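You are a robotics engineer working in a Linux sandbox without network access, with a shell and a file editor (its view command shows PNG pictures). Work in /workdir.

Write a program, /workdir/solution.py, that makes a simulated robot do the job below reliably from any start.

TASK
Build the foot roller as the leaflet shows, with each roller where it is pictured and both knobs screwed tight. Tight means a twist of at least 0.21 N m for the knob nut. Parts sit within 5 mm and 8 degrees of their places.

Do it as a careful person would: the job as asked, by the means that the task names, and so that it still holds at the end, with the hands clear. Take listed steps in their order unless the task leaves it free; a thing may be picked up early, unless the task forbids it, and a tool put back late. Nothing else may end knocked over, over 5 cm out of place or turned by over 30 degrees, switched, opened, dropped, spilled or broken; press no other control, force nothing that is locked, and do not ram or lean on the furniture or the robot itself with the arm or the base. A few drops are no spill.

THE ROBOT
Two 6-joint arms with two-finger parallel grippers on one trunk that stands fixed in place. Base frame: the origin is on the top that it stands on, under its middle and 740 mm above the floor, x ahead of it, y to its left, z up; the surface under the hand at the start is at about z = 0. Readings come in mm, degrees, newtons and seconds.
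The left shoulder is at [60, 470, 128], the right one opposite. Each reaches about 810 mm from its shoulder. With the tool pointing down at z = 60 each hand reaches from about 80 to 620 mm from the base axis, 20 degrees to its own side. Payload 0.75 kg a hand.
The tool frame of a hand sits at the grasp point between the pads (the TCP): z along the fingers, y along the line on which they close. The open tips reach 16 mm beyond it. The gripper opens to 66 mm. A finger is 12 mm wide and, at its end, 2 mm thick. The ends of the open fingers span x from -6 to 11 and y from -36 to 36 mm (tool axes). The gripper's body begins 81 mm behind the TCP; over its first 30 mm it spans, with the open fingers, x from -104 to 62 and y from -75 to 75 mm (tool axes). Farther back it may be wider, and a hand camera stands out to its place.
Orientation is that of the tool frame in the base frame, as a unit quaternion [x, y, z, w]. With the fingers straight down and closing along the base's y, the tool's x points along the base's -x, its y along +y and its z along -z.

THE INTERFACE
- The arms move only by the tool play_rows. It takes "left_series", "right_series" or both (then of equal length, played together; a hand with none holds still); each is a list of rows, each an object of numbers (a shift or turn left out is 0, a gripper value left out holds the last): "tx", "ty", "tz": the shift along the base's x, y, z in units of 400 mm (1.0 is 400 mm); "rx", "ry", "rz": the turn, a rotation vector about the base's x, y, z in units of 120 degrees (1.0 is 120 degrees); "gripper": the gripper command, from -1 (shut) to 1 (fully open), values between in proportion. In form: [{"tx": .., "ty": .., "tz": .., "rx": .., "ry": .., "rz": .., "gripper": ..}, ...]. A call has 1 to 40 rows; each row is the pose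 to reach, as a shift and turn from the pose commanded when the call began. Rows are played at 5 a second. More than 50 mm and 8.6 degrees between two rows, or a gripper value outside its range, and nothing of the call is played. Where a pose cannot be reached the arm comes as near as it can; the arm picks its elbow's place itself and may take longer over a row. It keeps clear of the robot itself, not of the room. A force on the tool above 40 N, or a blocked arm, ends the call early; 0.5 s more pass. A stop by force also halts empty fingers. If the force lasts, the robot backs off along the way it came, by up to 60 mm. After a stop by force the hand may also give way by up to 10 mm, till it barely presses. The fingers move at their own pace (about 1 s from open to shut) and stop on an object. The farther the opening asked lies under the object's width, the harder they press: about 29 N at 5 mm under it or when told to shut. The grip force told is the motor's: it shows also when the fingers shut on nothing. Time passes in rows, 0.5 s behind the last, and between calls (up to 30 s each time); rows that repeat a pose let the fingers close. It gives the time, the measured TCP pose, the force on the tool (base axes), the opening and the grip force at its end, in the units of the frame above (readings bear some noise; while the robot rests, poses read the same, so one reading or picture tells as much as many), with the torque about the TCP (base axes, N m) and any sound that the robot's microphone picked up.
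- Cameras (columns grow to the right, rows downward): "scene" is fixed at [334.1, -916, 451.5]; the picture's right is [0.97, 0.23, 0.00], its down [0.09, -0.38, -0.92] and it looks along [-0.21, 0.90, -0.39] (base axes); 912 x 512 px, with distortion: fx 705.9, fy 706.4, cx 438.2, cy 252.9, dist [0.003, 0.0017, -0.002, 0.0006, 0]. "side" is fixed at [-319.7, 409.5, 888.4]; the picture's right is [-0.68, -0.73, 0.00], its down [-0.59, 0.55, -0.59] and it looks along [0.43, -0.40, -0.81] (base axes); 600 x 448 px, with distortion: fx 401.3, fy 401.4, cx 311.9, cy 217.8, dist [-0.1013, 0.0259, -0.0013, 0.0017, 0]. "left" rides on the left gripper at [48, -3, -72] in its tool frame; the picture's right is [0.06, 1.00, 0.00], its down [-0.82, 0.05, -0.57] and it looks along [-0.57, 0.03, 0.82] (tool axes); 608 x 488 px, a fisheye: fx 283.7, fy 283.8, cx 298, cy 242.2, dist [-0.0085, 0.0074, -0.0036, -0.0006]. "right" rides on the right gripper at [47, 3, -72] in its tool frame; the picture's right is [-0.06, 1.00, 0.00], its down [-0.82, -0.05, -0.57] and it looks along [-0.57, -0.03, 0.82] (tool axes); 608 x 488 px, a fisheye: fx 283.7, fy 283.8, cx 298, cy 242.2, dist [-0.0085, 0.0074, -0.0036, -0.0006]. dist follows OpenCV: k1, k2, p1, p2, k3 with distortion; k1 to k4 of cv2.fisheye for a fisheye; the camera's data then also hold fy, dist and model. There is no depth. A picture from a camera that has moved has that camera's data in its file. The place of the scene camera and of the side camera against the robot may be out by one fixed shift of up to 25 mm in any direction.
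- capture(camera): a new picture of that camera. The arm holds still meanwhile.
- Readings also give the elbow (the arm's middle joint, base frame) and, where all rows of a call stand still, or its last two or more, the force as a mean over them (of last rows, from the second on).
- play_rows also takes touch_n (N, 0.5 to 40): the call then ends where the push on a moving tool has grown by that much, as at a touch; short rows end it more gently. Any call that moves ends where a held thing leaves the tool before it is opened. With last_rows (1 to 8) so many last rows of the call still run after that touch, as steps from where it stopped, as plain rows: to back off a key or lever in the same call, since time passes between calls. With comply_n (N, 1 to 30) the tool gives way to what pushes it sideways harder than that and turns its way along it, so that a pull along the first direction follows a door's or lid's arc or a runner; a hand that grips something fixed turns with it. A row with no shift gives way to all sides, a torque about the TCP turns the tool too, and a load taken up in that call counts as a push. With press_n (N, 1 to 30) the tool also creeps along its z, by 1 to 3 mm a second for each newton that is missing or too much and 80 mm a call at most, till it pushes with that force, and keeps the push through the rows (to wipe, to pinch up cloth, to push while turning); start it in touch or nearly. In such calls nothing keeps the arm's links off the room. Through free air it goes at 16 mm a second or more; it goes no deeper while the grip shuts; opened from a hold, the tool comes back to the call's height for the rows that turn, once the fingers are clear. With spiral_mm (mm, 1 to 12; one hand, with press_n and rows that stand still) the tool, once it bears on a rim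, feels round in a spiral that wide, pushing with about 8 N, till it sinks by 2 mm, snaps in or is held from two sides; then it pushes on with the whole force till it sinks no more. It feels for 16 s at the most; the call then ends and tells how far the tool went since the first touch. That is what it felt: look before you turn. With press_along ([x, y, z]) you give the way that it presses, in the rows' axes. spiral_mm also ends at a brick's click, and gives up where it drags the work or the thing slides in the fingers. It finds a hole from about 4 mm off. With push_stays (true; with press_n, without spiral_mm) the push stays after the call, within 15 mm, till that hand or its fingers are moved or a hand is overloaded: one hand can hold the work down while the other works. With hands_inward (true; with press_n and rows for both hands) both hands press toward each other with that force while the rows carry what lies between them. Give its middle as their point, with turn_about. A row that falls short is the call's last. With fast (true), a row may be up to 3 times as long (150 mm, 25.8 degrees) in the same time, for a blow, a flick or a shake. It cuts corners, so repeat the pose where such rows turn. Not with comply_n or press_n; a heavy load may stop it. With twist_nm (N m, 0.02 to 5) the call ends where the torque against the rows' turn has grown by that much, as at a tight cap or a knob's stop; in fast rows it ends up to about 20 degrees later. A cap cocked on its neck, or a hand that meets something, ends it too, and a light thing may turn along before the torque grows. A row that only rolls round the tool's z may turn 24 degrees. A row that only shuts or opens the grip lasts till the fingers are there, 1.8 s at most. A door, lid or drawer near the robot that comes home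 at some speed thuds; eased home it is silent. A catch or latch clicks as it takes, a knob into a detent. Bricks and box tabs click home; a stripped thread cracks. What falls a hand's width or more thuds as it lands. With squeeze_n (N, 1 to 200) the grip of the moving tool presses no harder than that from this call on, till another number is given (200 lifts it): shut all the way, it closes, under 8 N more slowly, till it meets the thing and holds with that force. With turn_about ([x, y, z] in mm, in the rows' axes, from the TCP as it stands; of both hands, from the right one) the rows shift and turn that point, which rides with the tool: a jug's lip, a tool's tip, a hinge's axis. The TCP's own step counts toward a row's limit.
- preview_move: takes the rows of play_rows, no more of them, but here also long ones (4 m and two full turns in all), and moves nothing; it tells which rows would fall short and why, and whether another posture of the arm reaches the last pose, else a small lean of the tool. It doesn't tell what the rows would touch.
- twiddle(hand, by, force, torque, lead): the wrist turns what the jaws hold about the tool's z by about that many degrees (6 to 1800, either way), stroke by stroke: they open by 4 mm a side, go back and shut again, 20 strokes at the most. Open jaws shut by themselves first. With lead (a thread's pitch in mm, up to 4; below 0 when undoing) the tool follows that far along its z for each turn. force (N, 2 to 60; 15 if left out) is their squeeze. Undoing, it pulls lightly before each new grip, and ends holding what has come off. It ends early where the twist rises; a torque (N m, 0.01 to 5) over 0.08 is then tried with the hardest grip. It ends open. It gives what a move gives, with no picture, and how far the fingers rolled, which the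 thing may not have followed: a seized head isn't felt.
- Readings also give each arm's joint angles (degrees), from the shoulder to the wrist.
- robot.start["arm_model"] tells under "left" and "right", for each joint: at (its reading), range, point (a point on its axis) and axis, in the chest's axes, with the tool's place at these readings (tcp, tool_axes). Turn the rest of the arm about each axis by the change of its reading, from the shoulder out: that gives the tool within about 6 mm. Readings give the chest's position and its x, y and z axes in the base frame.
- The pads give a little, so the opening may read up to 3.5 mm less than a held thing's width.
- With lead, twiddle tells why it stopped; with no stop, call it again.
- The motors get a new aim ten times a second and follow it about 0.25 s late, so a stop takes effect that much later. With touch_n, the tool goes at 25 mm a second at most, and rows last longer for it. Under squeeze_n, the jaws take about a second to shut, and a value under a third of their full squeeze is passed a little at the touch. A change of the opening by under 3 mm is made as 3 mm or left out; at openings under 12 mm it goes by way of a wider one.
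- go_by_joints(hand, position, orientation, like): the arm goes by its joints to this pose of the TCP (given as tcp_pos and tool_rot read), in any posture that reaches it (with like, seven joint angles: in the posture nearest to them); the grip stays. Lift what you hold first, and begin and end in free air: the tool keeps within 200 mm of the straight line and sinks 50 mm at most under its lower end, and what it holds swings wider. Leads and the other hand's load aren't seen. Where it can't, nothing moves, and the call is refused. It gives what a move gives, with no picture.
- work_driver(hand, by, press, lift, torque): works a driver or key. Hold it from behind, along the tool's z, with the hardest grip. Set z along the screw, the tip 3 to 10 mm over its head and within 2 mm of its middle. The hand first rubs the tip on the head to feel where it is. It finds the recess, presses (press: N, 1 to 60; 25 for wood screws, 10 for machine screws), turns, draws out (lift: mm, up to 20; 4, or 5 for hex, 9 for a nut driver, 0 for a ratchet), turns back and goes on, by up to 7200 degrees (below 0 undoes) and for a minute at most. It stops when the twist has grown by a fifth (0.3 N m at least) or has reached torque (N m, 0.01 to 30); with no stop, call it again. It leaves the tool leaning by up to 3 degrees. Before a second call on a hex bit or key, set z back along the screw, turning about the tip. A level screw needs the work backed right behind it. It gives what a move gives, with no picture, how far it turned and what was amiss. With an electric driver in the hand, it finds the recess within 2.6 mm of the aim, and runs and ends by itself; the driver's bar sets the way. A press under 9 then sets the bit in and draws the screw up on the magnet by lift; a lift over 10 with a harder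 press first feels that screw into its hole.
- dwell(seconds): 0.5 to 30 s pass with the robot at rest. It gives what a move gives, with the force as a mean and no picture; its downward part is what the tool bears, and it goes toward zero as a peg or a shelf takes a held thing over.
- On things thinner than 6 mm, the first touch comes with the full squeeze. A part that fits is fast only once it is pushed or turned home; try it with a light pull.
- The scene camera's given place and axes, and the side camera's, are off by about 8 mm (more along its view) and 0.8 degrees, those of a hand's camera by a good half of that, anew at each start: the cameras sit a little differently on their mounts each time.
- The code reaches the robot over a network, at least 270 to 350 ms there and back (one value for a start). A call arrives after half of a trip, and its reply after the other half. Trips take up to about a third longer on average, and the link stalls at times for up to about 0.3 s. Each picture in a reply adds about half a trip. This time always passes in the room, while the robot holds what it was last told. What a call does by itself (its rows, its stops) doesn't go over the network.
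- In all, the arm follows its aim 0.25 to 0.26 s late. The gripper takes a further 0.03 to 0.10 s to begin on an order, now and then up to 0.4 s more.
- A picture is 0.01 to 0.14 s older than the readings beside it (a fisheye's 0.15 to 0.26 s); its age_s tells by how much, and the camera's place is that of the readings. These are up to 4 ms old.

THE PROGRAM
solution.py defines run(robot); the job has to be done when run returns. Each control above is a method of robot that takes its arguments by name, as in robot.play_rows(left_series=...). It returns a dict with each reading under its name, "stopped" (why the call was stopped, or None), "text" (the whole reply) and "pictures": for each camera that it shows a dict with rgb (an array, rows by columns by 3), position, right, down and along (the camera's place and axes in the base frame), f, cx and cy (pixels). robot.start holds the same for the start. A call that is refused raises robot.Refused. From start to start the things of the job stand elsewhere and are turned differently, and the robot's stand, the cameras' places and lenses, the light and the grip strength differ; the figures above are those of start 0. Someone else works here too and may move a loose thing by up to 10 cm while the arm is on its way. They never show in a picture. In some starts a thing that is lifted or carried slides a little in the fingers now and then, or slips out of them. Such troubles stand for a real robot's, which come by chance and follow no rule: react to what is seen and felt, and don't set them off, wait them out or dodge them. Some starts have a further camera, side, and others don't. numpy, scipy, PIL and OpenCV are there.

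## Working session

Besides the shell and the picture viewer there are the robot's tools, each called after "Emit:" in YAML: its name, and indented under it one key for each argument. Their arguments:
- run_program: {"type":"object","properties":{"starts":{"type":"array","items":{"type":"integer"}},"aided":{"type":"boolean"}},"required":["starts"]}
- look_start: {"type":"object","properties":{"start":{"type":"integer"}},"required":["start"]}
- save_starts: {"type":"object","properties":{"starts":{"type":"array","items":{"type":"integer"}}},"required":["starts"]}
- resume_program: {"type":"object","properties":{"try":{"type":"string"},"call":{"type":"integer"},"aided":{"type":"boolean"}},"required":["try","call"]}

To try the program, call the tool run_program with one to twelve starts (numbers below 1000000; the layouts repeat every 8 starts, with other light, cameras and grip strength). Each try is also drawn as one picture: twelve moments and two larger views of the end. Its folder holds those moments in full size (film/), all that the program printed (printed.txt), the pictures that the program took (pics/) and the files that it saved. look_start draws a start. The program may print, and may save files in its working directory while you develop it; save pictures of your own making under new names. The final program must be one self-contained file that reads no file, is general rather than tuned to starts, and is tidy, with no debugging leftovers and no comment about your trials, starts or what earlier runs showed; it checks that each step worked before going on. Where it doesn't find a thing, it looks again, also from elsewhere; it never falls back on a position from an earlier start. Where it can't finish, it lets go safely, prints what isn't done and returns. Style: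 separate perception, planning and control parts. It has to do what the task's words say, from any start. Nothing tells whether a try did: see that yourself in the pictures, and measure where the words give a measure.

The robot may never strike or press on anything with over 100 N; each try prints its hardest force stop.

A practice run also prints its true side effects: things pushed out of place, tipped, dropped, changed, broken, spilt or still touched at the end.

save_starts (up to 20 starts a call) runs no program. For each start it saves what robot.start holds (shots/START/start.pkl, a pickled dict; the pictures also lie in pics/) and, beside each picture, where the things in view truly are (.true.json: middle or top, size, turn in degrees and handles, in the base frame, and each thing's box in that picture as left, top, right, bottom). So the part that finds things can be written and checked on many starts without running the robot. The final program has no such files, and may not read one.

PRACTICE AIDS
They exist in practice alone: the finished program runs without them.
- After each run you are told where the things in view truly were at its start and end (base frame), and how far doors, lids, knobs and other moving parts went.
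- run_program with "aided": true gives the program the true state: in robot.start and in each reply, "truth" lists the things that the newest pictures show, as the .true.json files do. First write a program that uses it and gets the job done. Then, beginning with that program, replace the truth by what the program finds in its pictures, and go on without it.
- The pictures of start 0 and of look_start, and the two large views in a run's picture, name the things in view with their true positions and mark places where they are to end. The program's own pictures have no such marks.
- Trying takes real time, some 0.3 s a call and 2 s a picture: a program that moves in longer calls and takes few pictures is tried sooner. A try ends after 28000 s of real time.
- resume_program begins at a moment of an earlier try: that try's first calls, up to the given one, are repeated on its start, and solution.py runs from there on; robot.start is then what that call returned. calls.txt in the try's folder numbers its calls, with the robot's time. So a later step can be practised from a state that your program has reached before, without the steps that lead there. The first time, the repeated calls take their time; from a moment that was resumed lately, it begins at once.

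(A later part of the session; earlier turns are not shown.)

View /tmp/m.png

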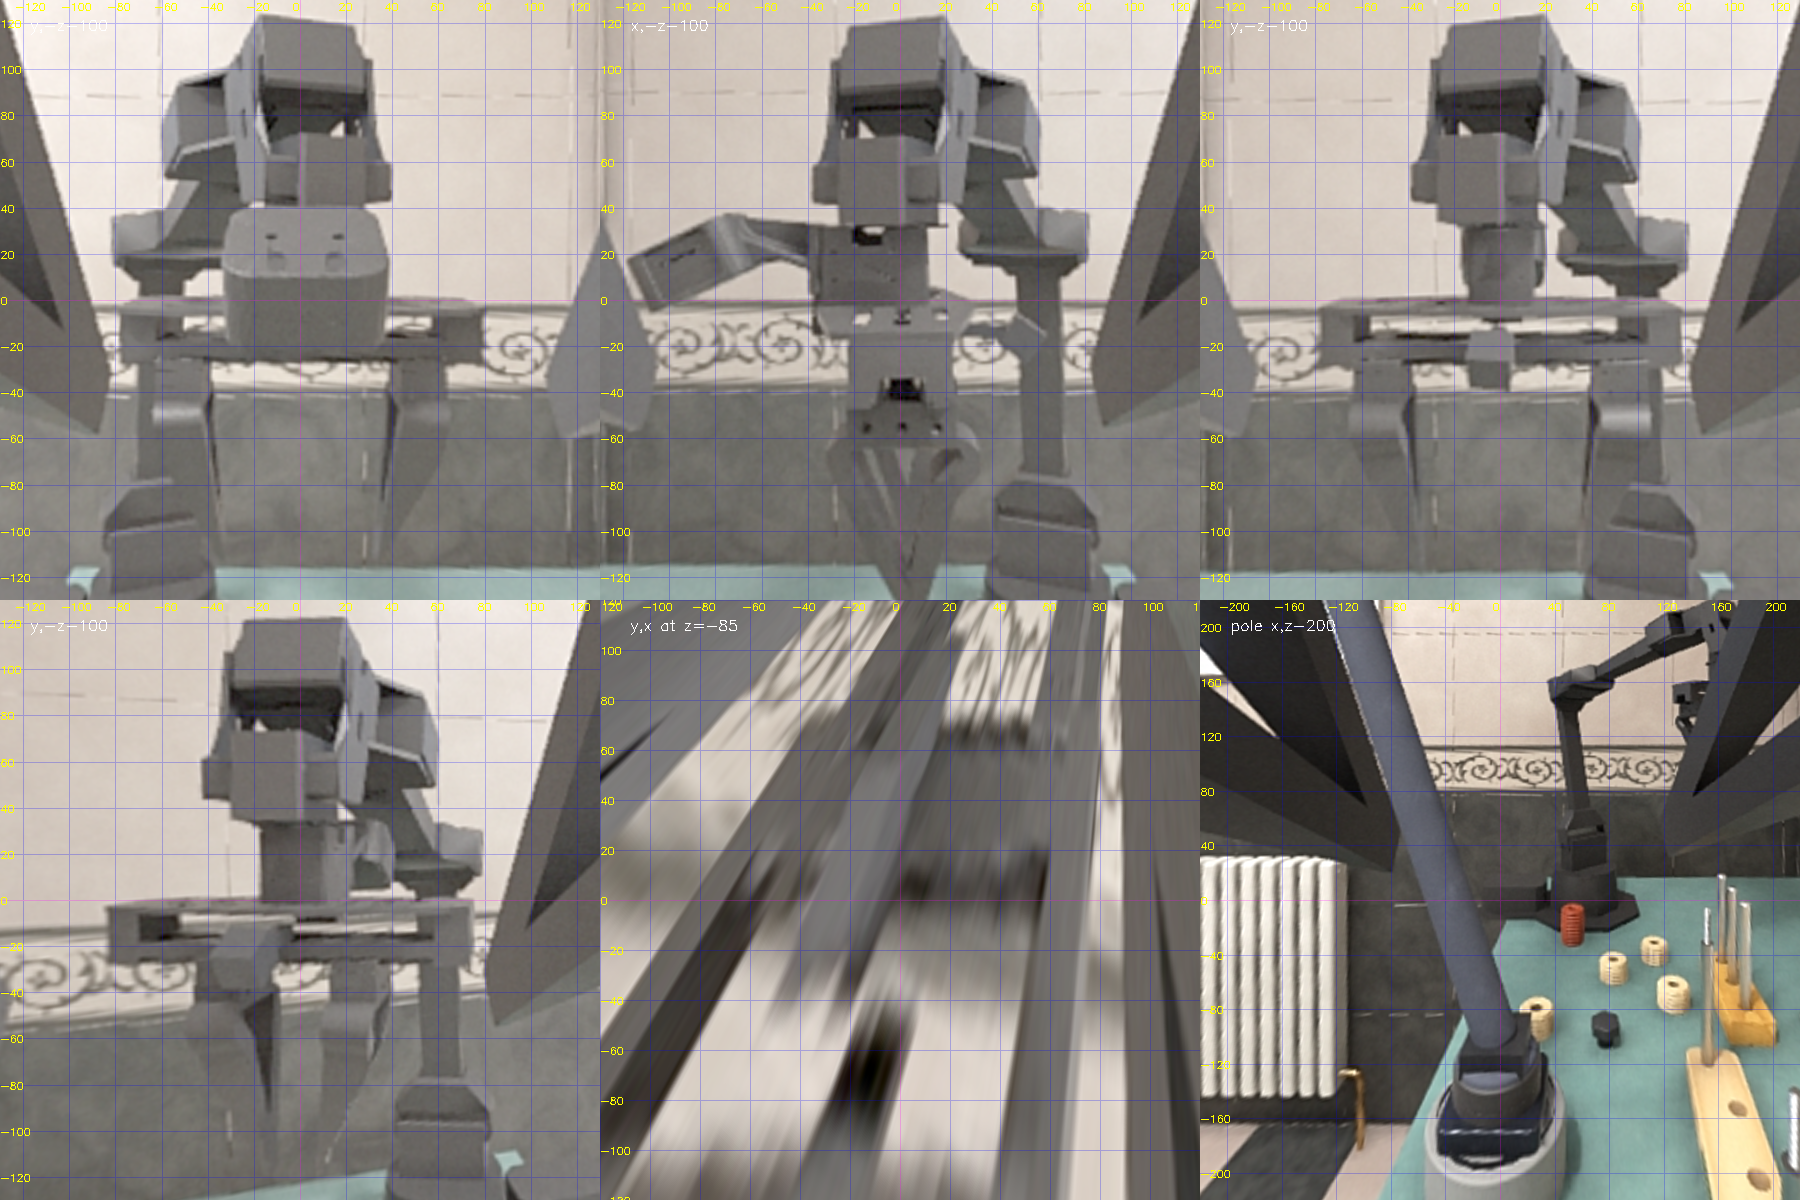

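```bash
cd /workdir; ls -la . src dev runs; cat src/a_geometry.py src/b_camera.py
```

```text
.:
total 60
drwxr-xr-x  8 agent agent  4096 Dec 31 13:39 .
drwxr-xr-x 22 root  root   4096 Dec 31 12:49 ..
drwxr-xr-x  2 agent agent  4096 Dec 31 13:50 dev
drwxr-xr-x  2 agent agent  4096 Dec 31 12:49 pics
drwxr-xr-x 11 agent agent  4096 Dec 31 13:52 runs
drwxr-xr-x 18 agent agent  4096 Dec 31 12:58 shots
-rw-r--r--  1 agent agent 25786 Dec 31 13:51 solution.py
drwxr-xr-x  2 agent agent  4096 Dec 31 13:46 src
drwxr-xr-x  3 agent agent  4096 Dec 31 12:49 start0

dev:
total 80
drwxr-xr-x 2 agent agent 4096 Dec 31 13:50 .
drwxr-xr-x 8 agent agent 4096 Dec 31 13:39 ..
-rw-r--r-- 1 agent agent 1834 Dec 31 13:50 S.py
-rw-r--r-- 1 agent agent  353 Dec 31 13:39 build.py
-rw-r--r-- 1 agent agent  879 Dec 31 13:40 err0.pkl
-rw-r--r-- 1 agent agent  879 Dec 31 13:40 err4.pkl
-rw-r--r-- 1 agent agent 1944 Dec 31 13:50 exp_head.py
-rw-r--r-- 1 agent agent 1279 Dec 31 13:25 fit0.py
-rw-r--r-- 1 agent agent 2299 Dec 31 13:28 fit1.py
-rw-r--r-- 1 agent agent 1143 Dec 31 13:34 fr0.py
-rw-r--r-- 1 agent agent  995 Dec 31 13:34 fr1.py
-rw-r--r-- 1 agent agent  952 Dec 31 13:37 fr2.py
-rw-r--r-- 1 agent agent 1995 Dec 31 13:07 kin0.py
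-rw-r--r-- 1 agent agent 1770 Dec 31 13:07 lib0.py
-rw-r--r-- 1 agent agent  709 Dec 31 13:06 mont.py
-rw-r--r-- 1 agent agent  962 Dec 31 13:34 plot.py
-rw-r--r-- 1 agent agent 5562 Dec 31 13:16 sfm0.py
-rw-r--r-- 1 agent agent 1001 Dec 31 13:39 t_cal.py
-rw-r--r-- 1 agent agent 1166 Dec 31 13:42 t_intr.py

runs:
total 44
drwxr-xr-x 11 agent agent 4096 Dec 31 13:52 .
drwxr-xr-x  8 agent agent 4096 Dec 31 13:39 ..
drwxr-xr-x  4 agent agent 4096 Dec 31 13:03 002_start0
drwxr-xr-x  4 agent agent 4096 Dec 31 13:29 003_start0
drwxr-xr-x  4 agent agent 4096 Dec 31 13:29 003_start4
drwxr-xr-x  4 agent agent 4096 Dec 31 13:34 004_start10
drwxr-xr-x  4 agent agent 4096 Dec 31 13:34 004_start13
drwxr-xr-x  4 agent agent 4096 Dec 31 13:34 004_start2
drwxr-xr-x  4 agent agent 4096 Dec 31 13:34 004_start5
drwxr-xr-x  4 agent agent 4096 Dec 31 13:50 005_start0
drwxr-xr-x  4 agent agent 4096 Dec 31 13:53 006_start0

src:
total 36
drwxr-xr-x 2 agent agent 4096 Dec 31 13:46 .
drwxr-xr-x 8 agent agent 4096 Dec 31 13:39 ..
-rw-r--r-- 1 agent agent 7036 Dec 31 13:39 a_geometry.py
-rw-r--r-- 1 agent agent 2740 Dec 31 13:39 b_camera.py
-rw-r--r-- 1 agent agent 7412 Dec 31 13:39 c_calib.py
-rw-r--r-- 1 agent agent 5937 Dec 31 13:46 m_arm.py
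"""Builds the foot roller: axles, rollers, top cheek and knob nuts, in the leaflet's order.

Lengths are in mm and angles in degrees.  Poses are 4 x 4 matrices in the base frame.
"""
import itertools
from dataclasses import dataclass, field

import cv2
import numpy as np
from scipy import ndimage, sparse
from scipy.sparse.csgraph import connected_components
from scipy.spatial.transform import Rotation

# ======================================================================================
# Geometry
# ======================================================================================

UP = np.array([0.0, 0.0, 1.0])
inv = np.linalg.inv
norm = np.linalg.norm


def shift(x, y, z):
    pose = np.eye(4)
    pose[:3, 3] = x, y, z
    return pose


def turn(axis, angle):
    """Turn about the x, y or z axis (0, 1 or 2)."""
    c, s = np.cos(np.radians(angle)), np.sin(np.radians(angle))
    i, j = (axis + 1) % 3, (axis + 2) % 3
    pose = np.eye(4)
    pose[i, i], pose[i, j], pose[j, i], pose[j, j] = c, -s, s, c
    return pose


def from_vector(v):
    """Pose from a shift and a rotation vector."""
    pose = shift(*v[:3])
    pose[:3, :3] = cv2.Rodrigues(np.radians(np.asarray(v[3:6], float)))[0]
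    return pose


def difference(a, b):
    """Shift and rotation vector, in base axes, that lead from pose a to pose b."""
    spin = Rotation.from_matrix(b[:3, :3] @ a[:3, :3].T).as_rotvec(degrees=True)
    return np.r_[b[:3, 3] - a[:3, 3], spin]


def moved(pose, v):
    """The pose after a shift and a turn about its own origin, both in base axes."""
    out = from_vector(v)
    out[:3, :3] = out[:3, :3] @ pose[:3, :3]
    out[:3, 3] += pose[:3, 3]
    return out


def raised(pose, height):
    return shift(0, 0, height) @ pose


def apply(pose, points):
    return np.asarray(points, float) @ pose[:3, :3].T + pose[:3, 3]


def unit(v):
    v = np.asarray(v, float)
    return v / (norm(v, axis=-1, keepdims=True) + 1e-12)


def wrap(angle, period=360.0):
    return (angle + period / 2) % period - period / 2


def heading(v):
    return np.degrees(np.arctan2(v[1], v[0]))


def angle_between(a, b):
    return np.degrees(np.arccos(np.clip(unit(a) @ unit(b), -1, 1)))


def standing(x, y, yaw=0.0, z=0.0):
    return shift(x, y, z) @ turn(2, yaw)


def swing(a, b):
    """Rotation vector of the shortest turn that takes direction a to direction b."""
    return unit(np.cross(a, b)) * angle_between(a, b)


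# ======================================================================================
# Arm kinematics
# ======================================================================================

HANDS = ("left", "right")
UPPER_ARM, ELBOW_OFFSET, FOREARM, HAND_LENGTH = 300.0, 60.0, 300.0, 199.8
JOINT_AXES = (2, 1, 1, 0, 1, 2)
JOINT_LOW = np.array([-172.0, -100.0, 16.0, -170.0, -102.0, -172.0])
JOINT_HIGH = np.array([172.0, 67.0, 175.0, 170.0, 123.5, 172.0])


class Kinematics:
    """One arm, as its readings describe it and as it truly is.

    The errors are a small shift and turn before each of the six joints and before the camera.
    """

    def __init__(self, shoulder, mount):
        self.shoulder = np.asarray(shoulder, float)
        self.mount = mount
        self.links = [shift(*shoulder), np.eye(4), shift(ELBOW_OFFSET, 0, UPPER_ARM) @ turn(1, -90),
                      shift(FOREARM, 0, 0), np.eye(4), turn(1, 90)]
        self.spread = np.tile([0.4, 0.4, 0.4, 0.12, 0.12, 0.12], (7, 1))
        self.spread[range(6), np.add(JOINT_AXES, 3)] = 1.5, 0.7, 0.7, 3.5, 2.5, 4.0
        self.spread[6] = 6.0, 6.0, 6.0, 0.35, 0.35, 0.35
        self.set_errors(np.zeros((7, 6)))

    def set_errors(self, errors):
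        self.errors = errors
        self.true_links = [link @ from_vector(e) for link, e in zip(self.links, errors)]
        self.true_mount = self.mount @ from_vector(errors[6])

    @staticmethod
    def _chain(links, q):
        pose, joints = np.eye(4), []
        for link, axis, angle in zip(links, JOINT_AXES, q):
            joints.append(pose @ link)
            pose = joints[-1] @ turn(axis, angle)
        return joints, pose @ shift(0, 0, HAND_LENGTH)

    def read_tool(self, q):
        return self._chain(self.links, q)[1]

    def tool(self, q):
        return self._chain(self.true_links, q)[1]

    def camera(self, q):
        return self.tool(q) @ self.true_mount

    def frames(self, q):
        """True poses of the six joints and of the camera."""
        joints, tool = self._chain(self.true_links, q)
        return joints + [tool @ self.true_mount]

    def jacobian(self, q, point):
        """Shift of a point that rides on the tool, and the tool's turn, per degree of each joint."""
        joints = self.frames(q)[:6]
        axes = np.array([f[:3, a] for f, a in zip(joints, JOINT_AXES)])
        levers = point - np.array([f[:3, 3] for f in joints])
        return np.c_[np.radians(np.cross(axes, levers)), axes].T

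    def error_jacobian(self, q):
        """Shift and turn of the camera per unit of each error."""
        frames = self.frames(q)
        out = np.zeros((6, 7, 6))
        for k, f in enumerate(frames):
            out[:3, k, :3] = out[3:, k, 3:] = f[:3, :3]
            out[:3, k, 3:] = np.radians(np.cross(f[:3, :3].T, frames[6][:3, 3] - f[:3, 3])).T
        return out.reshape(6, -1)

    def read_joints(self, pose):
        """Joint angles at which the tool reads as this pose; None if it is out of reach."""
        wrist = pose[:3, 3] - HAND_LENGTH * pose[:3, 2] - self.shoulder
        span, upper = norm(wrist), np.hypot(UPPER_ARM, ELBOW_OFFSET)
        if not 20 < span < upper + FOREARM:
            return None
        bend = np.arctan2(ELBOW_OFFSET, UPPER_ARM)
        lift = np.arccos((upper ** 2 + span ** 2 - FOREARM ** 2) / (2 * upper * span))
        fold = np.arccos((upper ** 2 + FOREARM ** 2 - span ** 2) / (2 * upper * FOREARM))
        arm = np.degrees([np.arctan2(wrist[1], wrist[0]),
                          np.arctan2(norm(wrist[:2]), wrist[2]) - lift - bend, np.pi - fold + bend])
        rest = (turn(2, arm[0]) @ turn(1, arm[1] + arm[2] - 90)).T @ pose
        roll = heading([-rest[2, 2], rest[1, 2]])
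        pitch = np.degrees(np.arccos(np.clip(rest[0, 2], -1, 1)))
        rest = (turn(0, roll) @ turn(1, pitch + 90)).T @ rest
        return np.r_[arm, roll, pitch, heading(rest[:2, 0])]

    def joints(self, pose, rounds=3):
        """Joint angles that truly put the tool at this pose; None if it is out of reach."""
        offsets = self.errors[range(6), np.add(JOINT_AXES, 3)]
        aim = pose
        for k in range(rounds):
            q = self.read_joints(aim)
            if q is None:
                return None
            q = q - offsets
            if k < rounds - 1:
                aim = aim @ inv(self.tool(q)) @ pose
        return q


def pointing_down(point, yaw, lean=0.0, roll=0.0):
    """Tool pose with the camera looking toward yaw and the fingers leaning that way by lean."""
    return shift(*point) @ turn(2, yaw) @ turn(0, roll) @ turn(1, 180 - lean)


# ======================================================================================
# Perception: pictures
# ======================================================================================


class View:
    """A picture from a hand camera, with the arm's joint angles at which it was taken."""

    def __init__(self, picture, hand, kinematics, opening):
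        self.rgb = np.ascontiguousarray(picture["rgb"])
        self.focal = np.array([picture["f"], picture["fy"]])
        self.centre = np.array([picture["cx"], picture["cy"]])
        self.lens = np.r_[np.asarray(picture["dist"], float)[::-1], 1.0]
        self.hand, self.kinematics, self.opening = hand, kinematics, opening
        self.q = kinematics.read_joints(stated_camera(picture) @ inv(kinematics.mount))
        self.update()

    def update(self):
        self.pose = self.kinematics.camera(self.q)
        self.tool = self.kinematics.tool(self.q)

    @property
    def eye(self):
        return self.pose[:3, 3]

    def project_local(self, p):
        radius = np.hypot(p[..., 0], p[..., 1]) + 1e-12
        angle = np.arctan2(radius, p[..., 2])
        scale = angle * np.polyval(self.lens, np.minimum(angle, 1.5) ** 2) / radius
        return p[..., :2] * scale[..., None] * self.focal + self.centre

    def project(self, points):
        return self.project_local((np.asarray(points, float) - self.eye) @ self.pose[:3, :3])

    def local_rays(self, pixels):
        flat = (np.asarray(pixels, float) - self.centre) / self.focal
        angle = bent = norm(flat, axis=-1, keepdims=True) + 1e-12
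        for _ in range(5):
            angle = bent / np.polyval(self.lens, angle ** 2)
        return np.concatenate([flat / bent * np.sin(angle), np.cos(angle)], axis=-1)

    def rays(self, pixels):
        return self.local_rays(pixels) @ self.pose[:3, :3].T

    def on_level(self, pixels, z):
        """Where the rays through these pixels meet the level plane at height z."""
        rays = self.rays(pixels)
        return self.eye + rays * (z - self.eye[2]) / np.minimum(rays[..., 2:], -1e-3)


def stated_camera(picture):
    left, _, right = np.linalg.svd(np.array([picture[k] for k in ("right", "down", "along")]).T)
    pose = shift(*picture["position"])
    pose[:3, :3] = left @ right
    return pose


def stated_tool(reply, hand):
    pose = shift(*reply[hand + "_tcp_pos"])
    pose[:3, :3] = Rotation.from_quat(reply[hand + "_tool_rot"]).as_matrix()
    return pose


def make_kinematics(start, hand):
    model = start["arm_model"][hand]
    shoulder = np.add(model["point"][1], np.round(start["chest position"]))
    tool = stated_tool(start, hand)
    return Kinematics(shoulder, inv(tool) @ stated_camera(start["pictures"][hand]))
```

```bash
cd /workdir; cat src/c_calib.py src/m_arm.py; cat dev/S.py dev/build.py dev/exp_head.py dev/mont.py
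```

```text
# ======================================================================================
# Perception: calibration of both arms from their own pictures
# ======================================================================================


class Calibration:
    """Fits the arms' errors so that picture features seen from many poses meet in space."""

    PIXEL_NOISE = 0.35

    def __init__(self, kinematics):
        self.kinematics = kinematics
        self.sift = cv2.SIFT_create(1500, contrastThreshold=0.015, enable_precise_upscale=True)
        self.views, self.features, self.matches = [], [], {}
        self.residual = np.inf

    def add(self, view):
        grey = cv2.cvtColor(view.rgb, cv2.COLOR_RGB2GRAY)
        free = cv2.erode(view.free.astype(np.uint8), np.ones((15, 15), np.uint8))
        keys, codes = self.sift.detectAndCompute(grey, free)
        small = [k for k, key in enumerate(keys) if key.size < 12]
        if len(small) < 30:
            return
        pixels = np.array([keys[k].pt for k in small])
        codes = np.sqrt(codes[small] / codes[small].sum(1, keepdims=True))
        self.views.append(view)
        self.features.append((pixels, view.local_rays(pixels), codes))
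        last = len(self.views) - 1
        for other in range(last):
            self._match(last, other)

    def _match(self, i, j):
        likeness = self.features[i][2] @ self.features[j][2].T
        rows, best = np.arange(len(likeness)), likeness.argmax(1)
        mutual, first = likeness.argmax(0)[best] == rows, likeness[rows, best]
        likeness[rows, best] = 0
        a = np.flatnonzero(mutual & (1 - first < 0.62 * (1 - likeness.max(1))))
        if len(a) >= 8:
            self.matches[i, j] = a, best[a]

    def _pair_misses(self, i, j, a, b):
        """How far, in pixels, matched rays are from meeting, and whether they meet in front."""
        one, two = self.views[i], self.views[j]
        u = self.features[i][1][a] @ one.pose[:3, :3].T
        v = self.features[j][1][b] @ two.pose[:3, :3].T
        base = unit(two.eye - one.eye)
        side_u, side_v = np.cross(base, u), np.cross(base, v)
        miss = np.abs((side_u * v).sum(1)) / np.hypot(norm(side_u, axis=1), norm(side_v, axis=1))
        spread = np.arccos(v @ base) - np.arccos(u @ base)
        return np.maximum(miss, -spread) * one.focal[0]

    def _tracks(self, gate, across):
        """Observations (view, point, ray) of features that at least three views share."""
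        first = np.cumsum([0] + [len(f[0]) for f in self.features])
        pairs = [np.zeros((2, 0), int)]
        for (i, j), (a, b) in self.matches.items():
            if across or self.views[i].hand == self.views[j].hand:
                good = self._pair_misses(i, j, a, b) < gate
                pairs.append(np.array([first[i] + a[good], first[j] + b[good]]))
        pairs = np.concatenate(pairs, axis=1)
        graph = sparse.coo_matrix((np.ones(pairs.shape[1]), pairs), (first[-1], first[-1]))
        label = connected_components(graph, directed=False)[1]
        view = np.repeat(np.arange(len(self.views)), np.diff(first))
        size = np.bincount(label)
        distinct = np.bincount(np.unique(label * len(self.views) + view) // len(self.views))
        keep = ((size >= 3) & (distinct == size))[label]
        rays = np.concatenate([f[1] for f in self.features])
        return view[keep], np.unique(label[keep], return_inverse=True)[1], rays[keep]

    def _step(self, view, point, local, trust, scale):
        """One Gauss-Newton step with the points eliminated; gives each observation's miss."""
        poses = np.array([v.pose for v in self.views])
        eyes, rays = poses[view, :3, 3], np.einsum("nij,nj->ni", poses[view, :3, :3], local)
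        across = np.eye(3) - rays[:, :, None] * rays[:, None]
        gather = sparse.csr_matrix((np.ones(len(point)), (point, np.arange(len(point)))))
        focal, depth = self.views[0].focal[0], np.full(len(point), 400.0)
        for _ in range(3):
            blocks = across * (trust / depth ** 2)[:, None, None]
            solid = inv((gather @ blocks.reshape(-1, 9)).reshape(-1, 3, 3) + 1e-16 * np.eye(3))
            places = np.einsum("nij,nj->ni", solid, gather @ np.einsum("nij,nj->ni", blocks, eyes))
            levers = places[point] - eyes
            ahead = (levers * rays).sum(1)
            depth = np.clip(ahead, 120, 5000)
            gaps = np.einsum("nij,nj->ni", across, levers)
            miss = np.where(ahead > 120, norm(gaps, axis=1) * focal / depth, 300.0)
            trust = 1 / (1 + (miss / scale) ** 2) ** 2
        count = self.kinematics[HANDS[0]].errors.size
        chain = np.zeros((len(self.views), 6, 2, count))
        for k, v in enumerate(self.views):
            chain[k, :, HANDS.index(v.hand)] = v.kinematics.error_jacobian(v.q)
        chain = chain.reshape(-1, 2 * count)
        spins = np.radians(np.cross(levers[:, None], np.eye(3))).transpose(0, 2, 1)
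        slopes = across @ np.concatenate([np.broadcast_to(-np.eye(3), spins.shape), spins], axis=2)
        weight = (np.sqrt(trust) * focal / depth / max(self.PIXEL_NOISE, scale / 3))[:, None, None]
        rows = np.arange(len(point) + 1)
        by_view = sparse.bsr_matrix((slopes * weight, view, rows), (3 * len(point), 6 * len(poses)))
        by_point = sparse.bsr_matrix((across * weight, point, rows))
        solid = (gather @ (across * weight ** 2).reshape(-1, 9)).reshape(-1, 3, 3)
        diagonal = np.arange(len(solid) + 1)
        soft = sparse.bsr_matrix((inv(solid + 1e-9 * np.eye(3)), diagonal[:-1], diagonal))
        mixed, gaps = by_view.T @ by_point, (gaps * weight[:, 0]).ravel()
        matrix = (by_view.T @ by_view - mixed @ soft @ mixed.T).toarray()
        pull = by_view.T @ gaps - mixed @ (soft @ (by_point.T @ gaps))
        # Each view may also lie a little beside what its readings tell.
        chain = np.c_[chain, np.eye(len(chain))]
        spread = np.concatenate([self.kinematics[h].spread.ravel() for h in HANDS]
                                + [[0.15, 0.15, 0.15, 0.02, 0.02, 0.02]] * len(poses))
        errors = np.concatenate([self.kinematics[h].errors.ravel() for h in HANDS]
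                                + [np.zeros(6 * len(poses))])
        errors = errors - np.linalg.solve(chain.T @ matrix @ chain + np.diag(spread ** -2.0),
                                          chain.T @ pull + errors / spread ** 2)
        for k, hand in enumerate(HANDS):
            self.kinematics[hand].set_errors(errors[k * count:(k + 1) * count].reshape(7, 6))
        for v in self.views:
            v.update()
        self.places = places
        return miss, trust

    def solve(self):
        """Fit from coarse to fine; True if the rays of both cameras then meet well."""
        for gate, scales in ((45, (20, 14, 10, 7, 5)), (10, (5, 3, 2)), (2.5, (2, 1.5, 1.2, 1.2))):
            view, point, local = self._tracks(gate, across=gate < 20)
            if len(view) < 200:
                return False
            trust = np.ones(len(view))
            for scale in scales:
                miss, trust = self._step(view, point, local, trust, scale)
        hands = np.array([v.hand for v in self.views])[view]
        self.residual = [(np.sum(miss[hands == h] < 1), np.median(miss[hands == h])) for h in HANDS]
        return all(np.sum(miss[hands == h] < 1) > max(300, 0.5 * np.sum(hands == h)) for h in HANDS)


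# ======================================================================================
# Control: one arm
# ======================================================================================

FULL_OPENING = 66.0


class Trouble(Exception):
    """A step did not work as planned."""


class Arm:
    """Moves a hand to true poses, allowing for the joints' sag and friction."""

    def __init__(self, robot, hand, kinematics):
        self.robot, self.hand, self.kinematics = robot, hand, kinematics
        self._read(robot.start)
        self.aim = self.q - self._sag_and_friction(self.q)[0]

    def _read(self, reply):
        self.reply = reply
        self.q = self.kinematics.read_joints(stated_tool(reply, self.hand))
        self.opening = reply[self.hand + "_opening"]
        self.force = np.array(reply[self.hand + "_force"])

    @property
    def pose(self):
        return self.kinematics.tool(self.q)

    @staticmethod
    def _sag_and_friction(q):
        """How far each joint hangs from its aim, and how far friction lets it trail either way."""
        slope = np.radians(q[1] + q[2] - 90)
        load = (0.64 * np.sin(np.radians(q[1] + 11.3)) + 0.39 * np.cos(slope)
                + 0.07 * np.cos(slope + np.radians(q[4])))
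        return (np.array([0, 0.17 + 1.77 * load, 0.27, 0, 0.08, 0]),
                np.array([0.17, 0.54 + 0.8 * abs(load), 0.36, 0.15, 0.2, 0.18]))

    def play(self, aims, opening=None, **options):
        start = self.kinematics.read_tool(self.aim)
        rows = []
        for aim in aims:
            step = difference(start, self.kinematics.read_tool(aim)) / np.repeat([400, 120], 3)
            rows.append(dict(zip(("tx", "ty", "tz", "rx", "ry", "rz"), map(float, step))))
            if opening is not None:
                rows[-1]["gripper"] = float(np.clip(2 * opening / FULL_OPENING - 1, -1, 1))
        self._read(self.robot.play_rows(**{self.hand + "_series": rows}, **options))
        self.aim = np.array(aims[-1])

    def follow(self, path, lead=0, rest=1, **options):
        """Play joint angles, one set a row, and learn from where the joints come to rest."""
        sag, friction = self._sag_and_friction(self.q)
        before = last = self.q
        slack = (self.aim - self.q + sag) / friction
        aims = []
        for q in path:
            slack = np.clip(slack + (q - last) / 0.03, -1, 1)
            if not aims:
                aims += [last - sag + friction * slack * 0.9] * lead
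            sag, friction = self._sag_and_friction(q)
            aims.append(q - sag + friction * slack)
            last = q
        aims += aims[-1:] * rest
        for k in range(0, len(aims), 40):
            self.play(aims[k:k + 40], **options)
            if self.reply["stopped"]:
                break
        sag, friction = self._sag_and_friction(self.q)
        if self.reply["stopped"]:
            self.aim = self.q - sag + friction * slack
            return False
        slid = (np.abs(self.q - before) > 0.12) & (np.abs(slack) == 1)
        self.aim += 0.7 * slid * (self.q - last)
        self.aim = np.clip(self.aim, self.q - sag - friction - 0.2, self.q - sag + friction + 0.2)
        return True

    def line(self, goal, step=25.0, start=None):
        """Joint angles along a straight line, easing in and out."""
        start = self.pose if start is None else start
        way = difference(start, goal)
        count = int(np.ceil(1.3 * max(norm(way[:3]) / step, norm(way[3:]) / 5.0, 1)))
        shares = np.arange(1, count + 1) / count
        shares -= 0.3 * np.sin(2 * np.pi * shares) / (2 * np.pi)
        path = [self.kinematics.joints(moved(start, way * s)) for s in shares]
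        if any(q is None for q in path):
            raise Trouble("the way is out of reach")
        return path

    def move(self, goal, step=25.0, **options):
        return self.follow(self.line(goal, step), **options)

    def settle(self, goal, point=(0, 0, 0), across=0.5, height=1.0, tilt=0.8, tries=10):
        """Bring a point of the tool to where the goal pose has it, moving as few joints as will do."""
        limits = np.array([across, across, height, tilt, tilt, 2 * tilt])
        for attempt in range(tries + 1):
            spot = apply(self.pose, point)
            miss = np.r_[apply(goal, point) - spot, difference(self.pose, goal)[3:]] / limits
            self.trace.append((attempt, miss * limits))
            if max(norm(miss[:2]), abs(miss[2]), norm(miss[3:5]), abs(miss[5])) < 1:
                return True
            if attempt < tries:
                slopes = self.kinematics.jacobian(self.q, spot) / limits[:, None]
                step = self._best_step(slopes, miss)
                before = self.q
                self.follow([self.q + step], rest=1)
                self.steps.append((step, self.q - before))
        return False

    trace, steps = [], []

    @staticmethod
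    def _best_step(slopes, miss):
        """Joints stick and slip, so each either stays or makes a step that is worth its scatter."""
        best, best_cost = np.zeros(6), np.inf
        for chosen in itertools.product((False, True), repeat=6):
            if any(chosen):
                part = slopes[:, chosen]
                step = np.linalg.lstsq(part, miss, rcond=None)[0]
                step = np.sign(step) * np.maximum(np.abs(step), 0.2)
                cost = np.sum((part @ step - miss) ** 2) + np.sum((0.1 * part) ** 2)
                if cost < best_cost:
                    best, best_cost = np.zeros(6), cost
                    best[list(chosen)] = step
        return best

    def grip(self, opening, **options):
        self.play([self.aim] * 2, opening, **options)

    def look(self):
        picture = self.robot.capture(camera=self.hand)["pictures"][self.hand]
        view = View(picture, self.hand, self.kinematics, self.opening)
        self.q = view.q
        self.picture = picture
        return view


import os
os.environ['OMP_NUM_THREADS']=os.environ['OPENBLAS_NUM_THREADS']='1'
import build,pickle,json,time,sys,glob
_f=f'/tmp/_sol{os.getpid()%4}.py'
open(_f,'w').write(build.source())
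exec(compile(build.source(),_f,'exec'))
from mont import mont
np.set_printoptions(precision=2,suppress=True,linewidth=200)
cv2.setNumThreads(1)
def load_pic(f):
    p=json.load(open(f[:-4]+'.json')); p['rgb']=cv2.imread(f)[...,::-1].copy(); return p
def kin(st):
    start=pickle.load(open(f'/workdir/shots/{st}/start.pkl','rb')); K={h:make_kinematics(start,h) for h in HANDS}
    for h,e in pickle.load(open(f'/workdir/dev/err{st}.pkl','rb')).items(): K[h].set_errors(e)
    return K
def load_view(f,K,opening=66):
    h='left' if 'left' in f else 'right'; return View(load_pic(f),h,K[h],opening)
def rect(v,o,ex,ey,w,h,px=450,tick=5,title=''):
    s=px/w; a,b=np.meshgrid(np.arange(int(w*s))/s-w/2,h/2-np.arange(int(h*s))/s)
    u=v.project(np.array(o)+a[...,None]*ex+b[...,None]*ey).astype(np.float32)
    im=cv2.remap(v.rgb,u[...,0],u[...,1],cv2.INTER_CUBIC); g=im.copy()
    for t in np.arange(-int(w/2/tick),int(w/2/tick)+1)*tick:
        x=int(round((t+w/2)*s)); cv2.line(g,(x,0),(x,im.shape[0]),(255,0,255) if t==0 else (0,0,255))
        for i in(g,im): cv2.putText(i,str(t),(x-8,10),0,.35,(255,255,0))
    for t in np.arange(-int(h/2/tick),int(h/2/tick)+1)*tick:
        y=int(round((h/2-t)*s)); cv2.line(g,(0,y),(im.shape[1],y),(255,0,255) if t==0 else (0,0,255))
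        for i in(g,im): cv2.putText(i,str(t),(0,y+4),0,.35,(255,255,0))
    im=cv2.addWeighted(im,.75,g,.25,0); cv2.putText(im,title,(30,30),0,.5,(255,255,255)); return im
def top(v,o,w,h=None,yaw=0,**k):
    T=turn(2,yaw); return rect(v,o,T[:3,0],T[:3,1],w,h or w,**k)
def side(v,o,w,h=None,**k):
    return rect(v,o,unit(np.cross(np.array(o)-v.eye,UP)),UP,w,h or w,**k)
import glob,sys,os
def source(extra=None,upto='z'):
    s=''.join(open(f).read() for f in sorted(glob.glob('/workdir/src/*.py')) if os.path.basename(f)[0]<=upto)
    return s+('\n\n'+open(extra).read() if extra else '')
if __name__=='__main__':
    s=source(*sys.argv[1:]).rstrip()+'\n'; compile(s,'s','exec'); open('/workdir/solution.py','w').write(s)
import pickle
ERR={0:{'left': [[0.002, -1.086, -0.073, -0.01, 0.281, -0.431], [0.17, -0.503, -0.074, 0.059, -0.429, -0.003], [-1.295, -0.504, 0.289, -0.027, 0.09, -0.024], [-0.547, -0.502, 0.144, 0.749, 0.068, -0.003], [-0.549, 0.038, -0.082, 0.0, -0.905, -0.051], [-0.074, 0.037, 0.035, 0.025, -0.002, -0.837], [-0.306, 1.263, 10.373, 0.034, 0.303, 0.205]], 'right': [[-0.012, 1.086, 0.071, 0.12, -0.279, -0.999], [-0.104, 0.353, 0.07, -0.043, 0.273, -0.007], [-1.149, 0.353, 0.203, -0.043, -0.24, 0.026], [-0.47, 0.357, 0.121, 1.787, 0.057, 0.053], [-0.461, -0.11, -0.268, 0.0, 2.005, 0.059], [-0.231, -0.139, -0.022, -0.082, -0.005, -6.77], [3.315, 3.472, -3.545, 0.068, -0.02, -0.088]]},4:{'left': [[0.052, -1.749, -0.203, 0.292, -0.01, -2.031], [0.322, -0.33, -0.202, -0.132, 0.238, -0.014], [-0.631, -0.329, 0.073, -0.006, -0.758, 0.094], [-0.212, -0.322, 0.078, 5.609, 0.013, 0.134], [-0.213, -0.063, 0.02, 0.007, 1.8, 0.002], [-0.035, -0.064, 0.021, -0.036, 0.003, -1.417], [1.081, 1.627, 6.947, 0.299, 0.338, 0.22]], 'right': [[0.001, 1.749, 0.211, 0.02, 0.021, -0.333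], [0.177, 0.205, 0.211, -0.028, -0.114, -0.002], [0.085, 0.205, -0.013, -0.01, -0.045, -0.042], [0.205, 0.205, -0.028, 0.444, -0.013, 0.089], [0.217, -0.105, -0.525, 0.002, 1.306, -0.059], [-0.331, -0.099, -0.002, 0.016, 0.003, 0.946], [3.335, 0.861, 0.03, -0.073, 0.266, 0.183]]}}

LOG=[]
OUT=open('out.txt','w')
def say(*a): print(*a,file=OUT,flush=True)
def setup(robot):
    np.set_printoptions(precision=2,suppress=True,linewidth=200)
    st=0 if abs(robot.start['left_tcp_pos'][0]-327)<3 else 4
    A={}
    for h in HANDS:
        K=make_kinematics(robot.start,h); K.set_errors(np.array(ERR[st][h])); A[h]=Arm(robot,h,K)
    return A['left'],A['right']
def snap(a,tag):
    v=a.look(); LOG.append(dict(tag=tag,h=a.hand,p=a.picture,opening=a.opening,truth=a.reply.get('truth'))); return v
def az(a,p): return heading(np.array(p[:2])-a.kinematics.shoulder[:2])
import sys
from PIL import Image, ImageDraw
def mont(files,out,cols=3,scale=1.0):
    ims=[Image.open(f).convert('RGB') if isinstance(f,str) else Image.fromarray(f) for f in files]
    w=int(max(i.width for i in ims)*scale);h=int(max(i.height for i in ims)*scale)
    rows=(len(ims)+cols-1)//cols
    im=Image.new('RGB',(w*cols,h*rows))
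    for k,a in enumerate(ims):
        a=a.resize((int(a.width*scale),int(a.height*scale)),Image.LANCZOS)
        if isinstance(files[k],str): ImageDraw.Draw(a).text((2,2),files[k].split('/')[-1],fill=(255,255,0))
        im.paste(a,((k%cols)*w,(k//cols)*h))
    im.save(out)
if __name__=='__main__':
    mont(sys.argv[4:],sys.argv[1],int(sys.argv[2]),float(sys.argv[3]))
```

```bash
cd /workdir; ls runs/005_start0 runs/005_start0/pics | head -120; cat shots/0/*.true.json | head -c 1500; ls shots/0 pics | head -30
```

```text
runs/005_start0:
calls.txt
film
film.png
out.txt
pics
printed.txt
solution.py

runs/005_start0/pics:
000_left.json
000_left.png
000_right.json
000_right.png
000_scene.json
000_scene.png
000_side.json
000_side.png
007_right.json
007_right.png
010_right.json
010_right.png
015_right.json
015_right.png
020_right.json
020_right.png
026_right.json
026_right.png
028_right.json
028_right.png
034_right.json
034_right.png
036_right.json
036_right.png
039_right.json
039_right.png
042_right.json
042_right.png
048_right.json
048_right.png
052_right.json
052_right.png
055_right.json
055_right.png
059_right.json
059_right.png
062_right.json
062_right.png
068_left.json
068_left.png
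071_left.json
071_left.png
076_left.json
076_left.png
079_left.json
079_left.png
084_left.json
084_left.png
086_left.json
086_left.png
089_left.json
089_left.png
pics:

shots/0:
pics
start.pklcat: 'shots/0/*.true.json': No such file or directory
```

View /workdir/start0/pics/000_side.png

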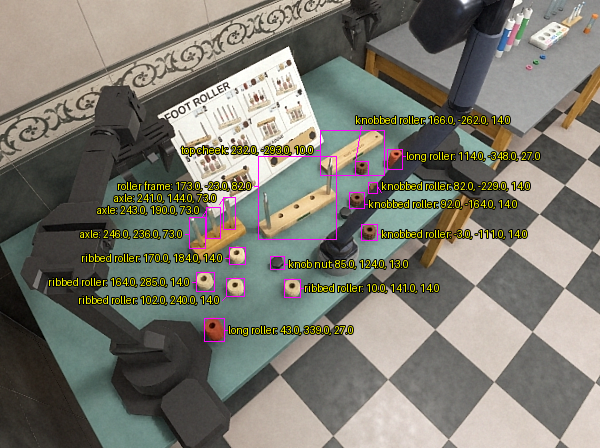

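```bash
cd /workdir; python3 dev/mont.py /tmp/m.png 4 0.62 runs/005_start0/pics/{007,010,015,020,026,034,039,048,052}_right.png runs/005_start0/pics/{068,076,084}_left.png; cat shots/0/pics/*side*.true.json | head -c 700
```

```text
{"time_s": 0.0, "things": [{"name": "roller frame", "centre": [173.0, -23.0, 82.0], "size": [230.0, 48.0, 163.0], "yaw": -96.0, "tilt": 0, "foot_top_z": [0.0, 163.0], "box": [258, 156, 336, 239]}, {"name": "axle", "centre": [246.0, 236.0, 73.0], "size": [12.0, 12.0, 136.0], "yaw": -93.0, "tilt": 0, "foot_top_z": [5.0, 141.0], "box": [189, 217, 205, 248]}, {"name": "axle", "centre": [243.0, 190.0, 73.0], "size": [12.0, 12.0, 136.0], "yaw": -93.0, "tilt": 0, "foot_top_z": [5.0, 141.0], "box": [206, 207, 220, 238]}, {"name": "axle", "centre": [241.0, 144.0, 73.0], "size": [12.0, 12.0, 136.0], "yaw": -93.0, "tilt": 0, "foot_top_z": [5.0, 141.0], "box": [223, 197, 235, 229]}, {"name": "ribbed rol
```

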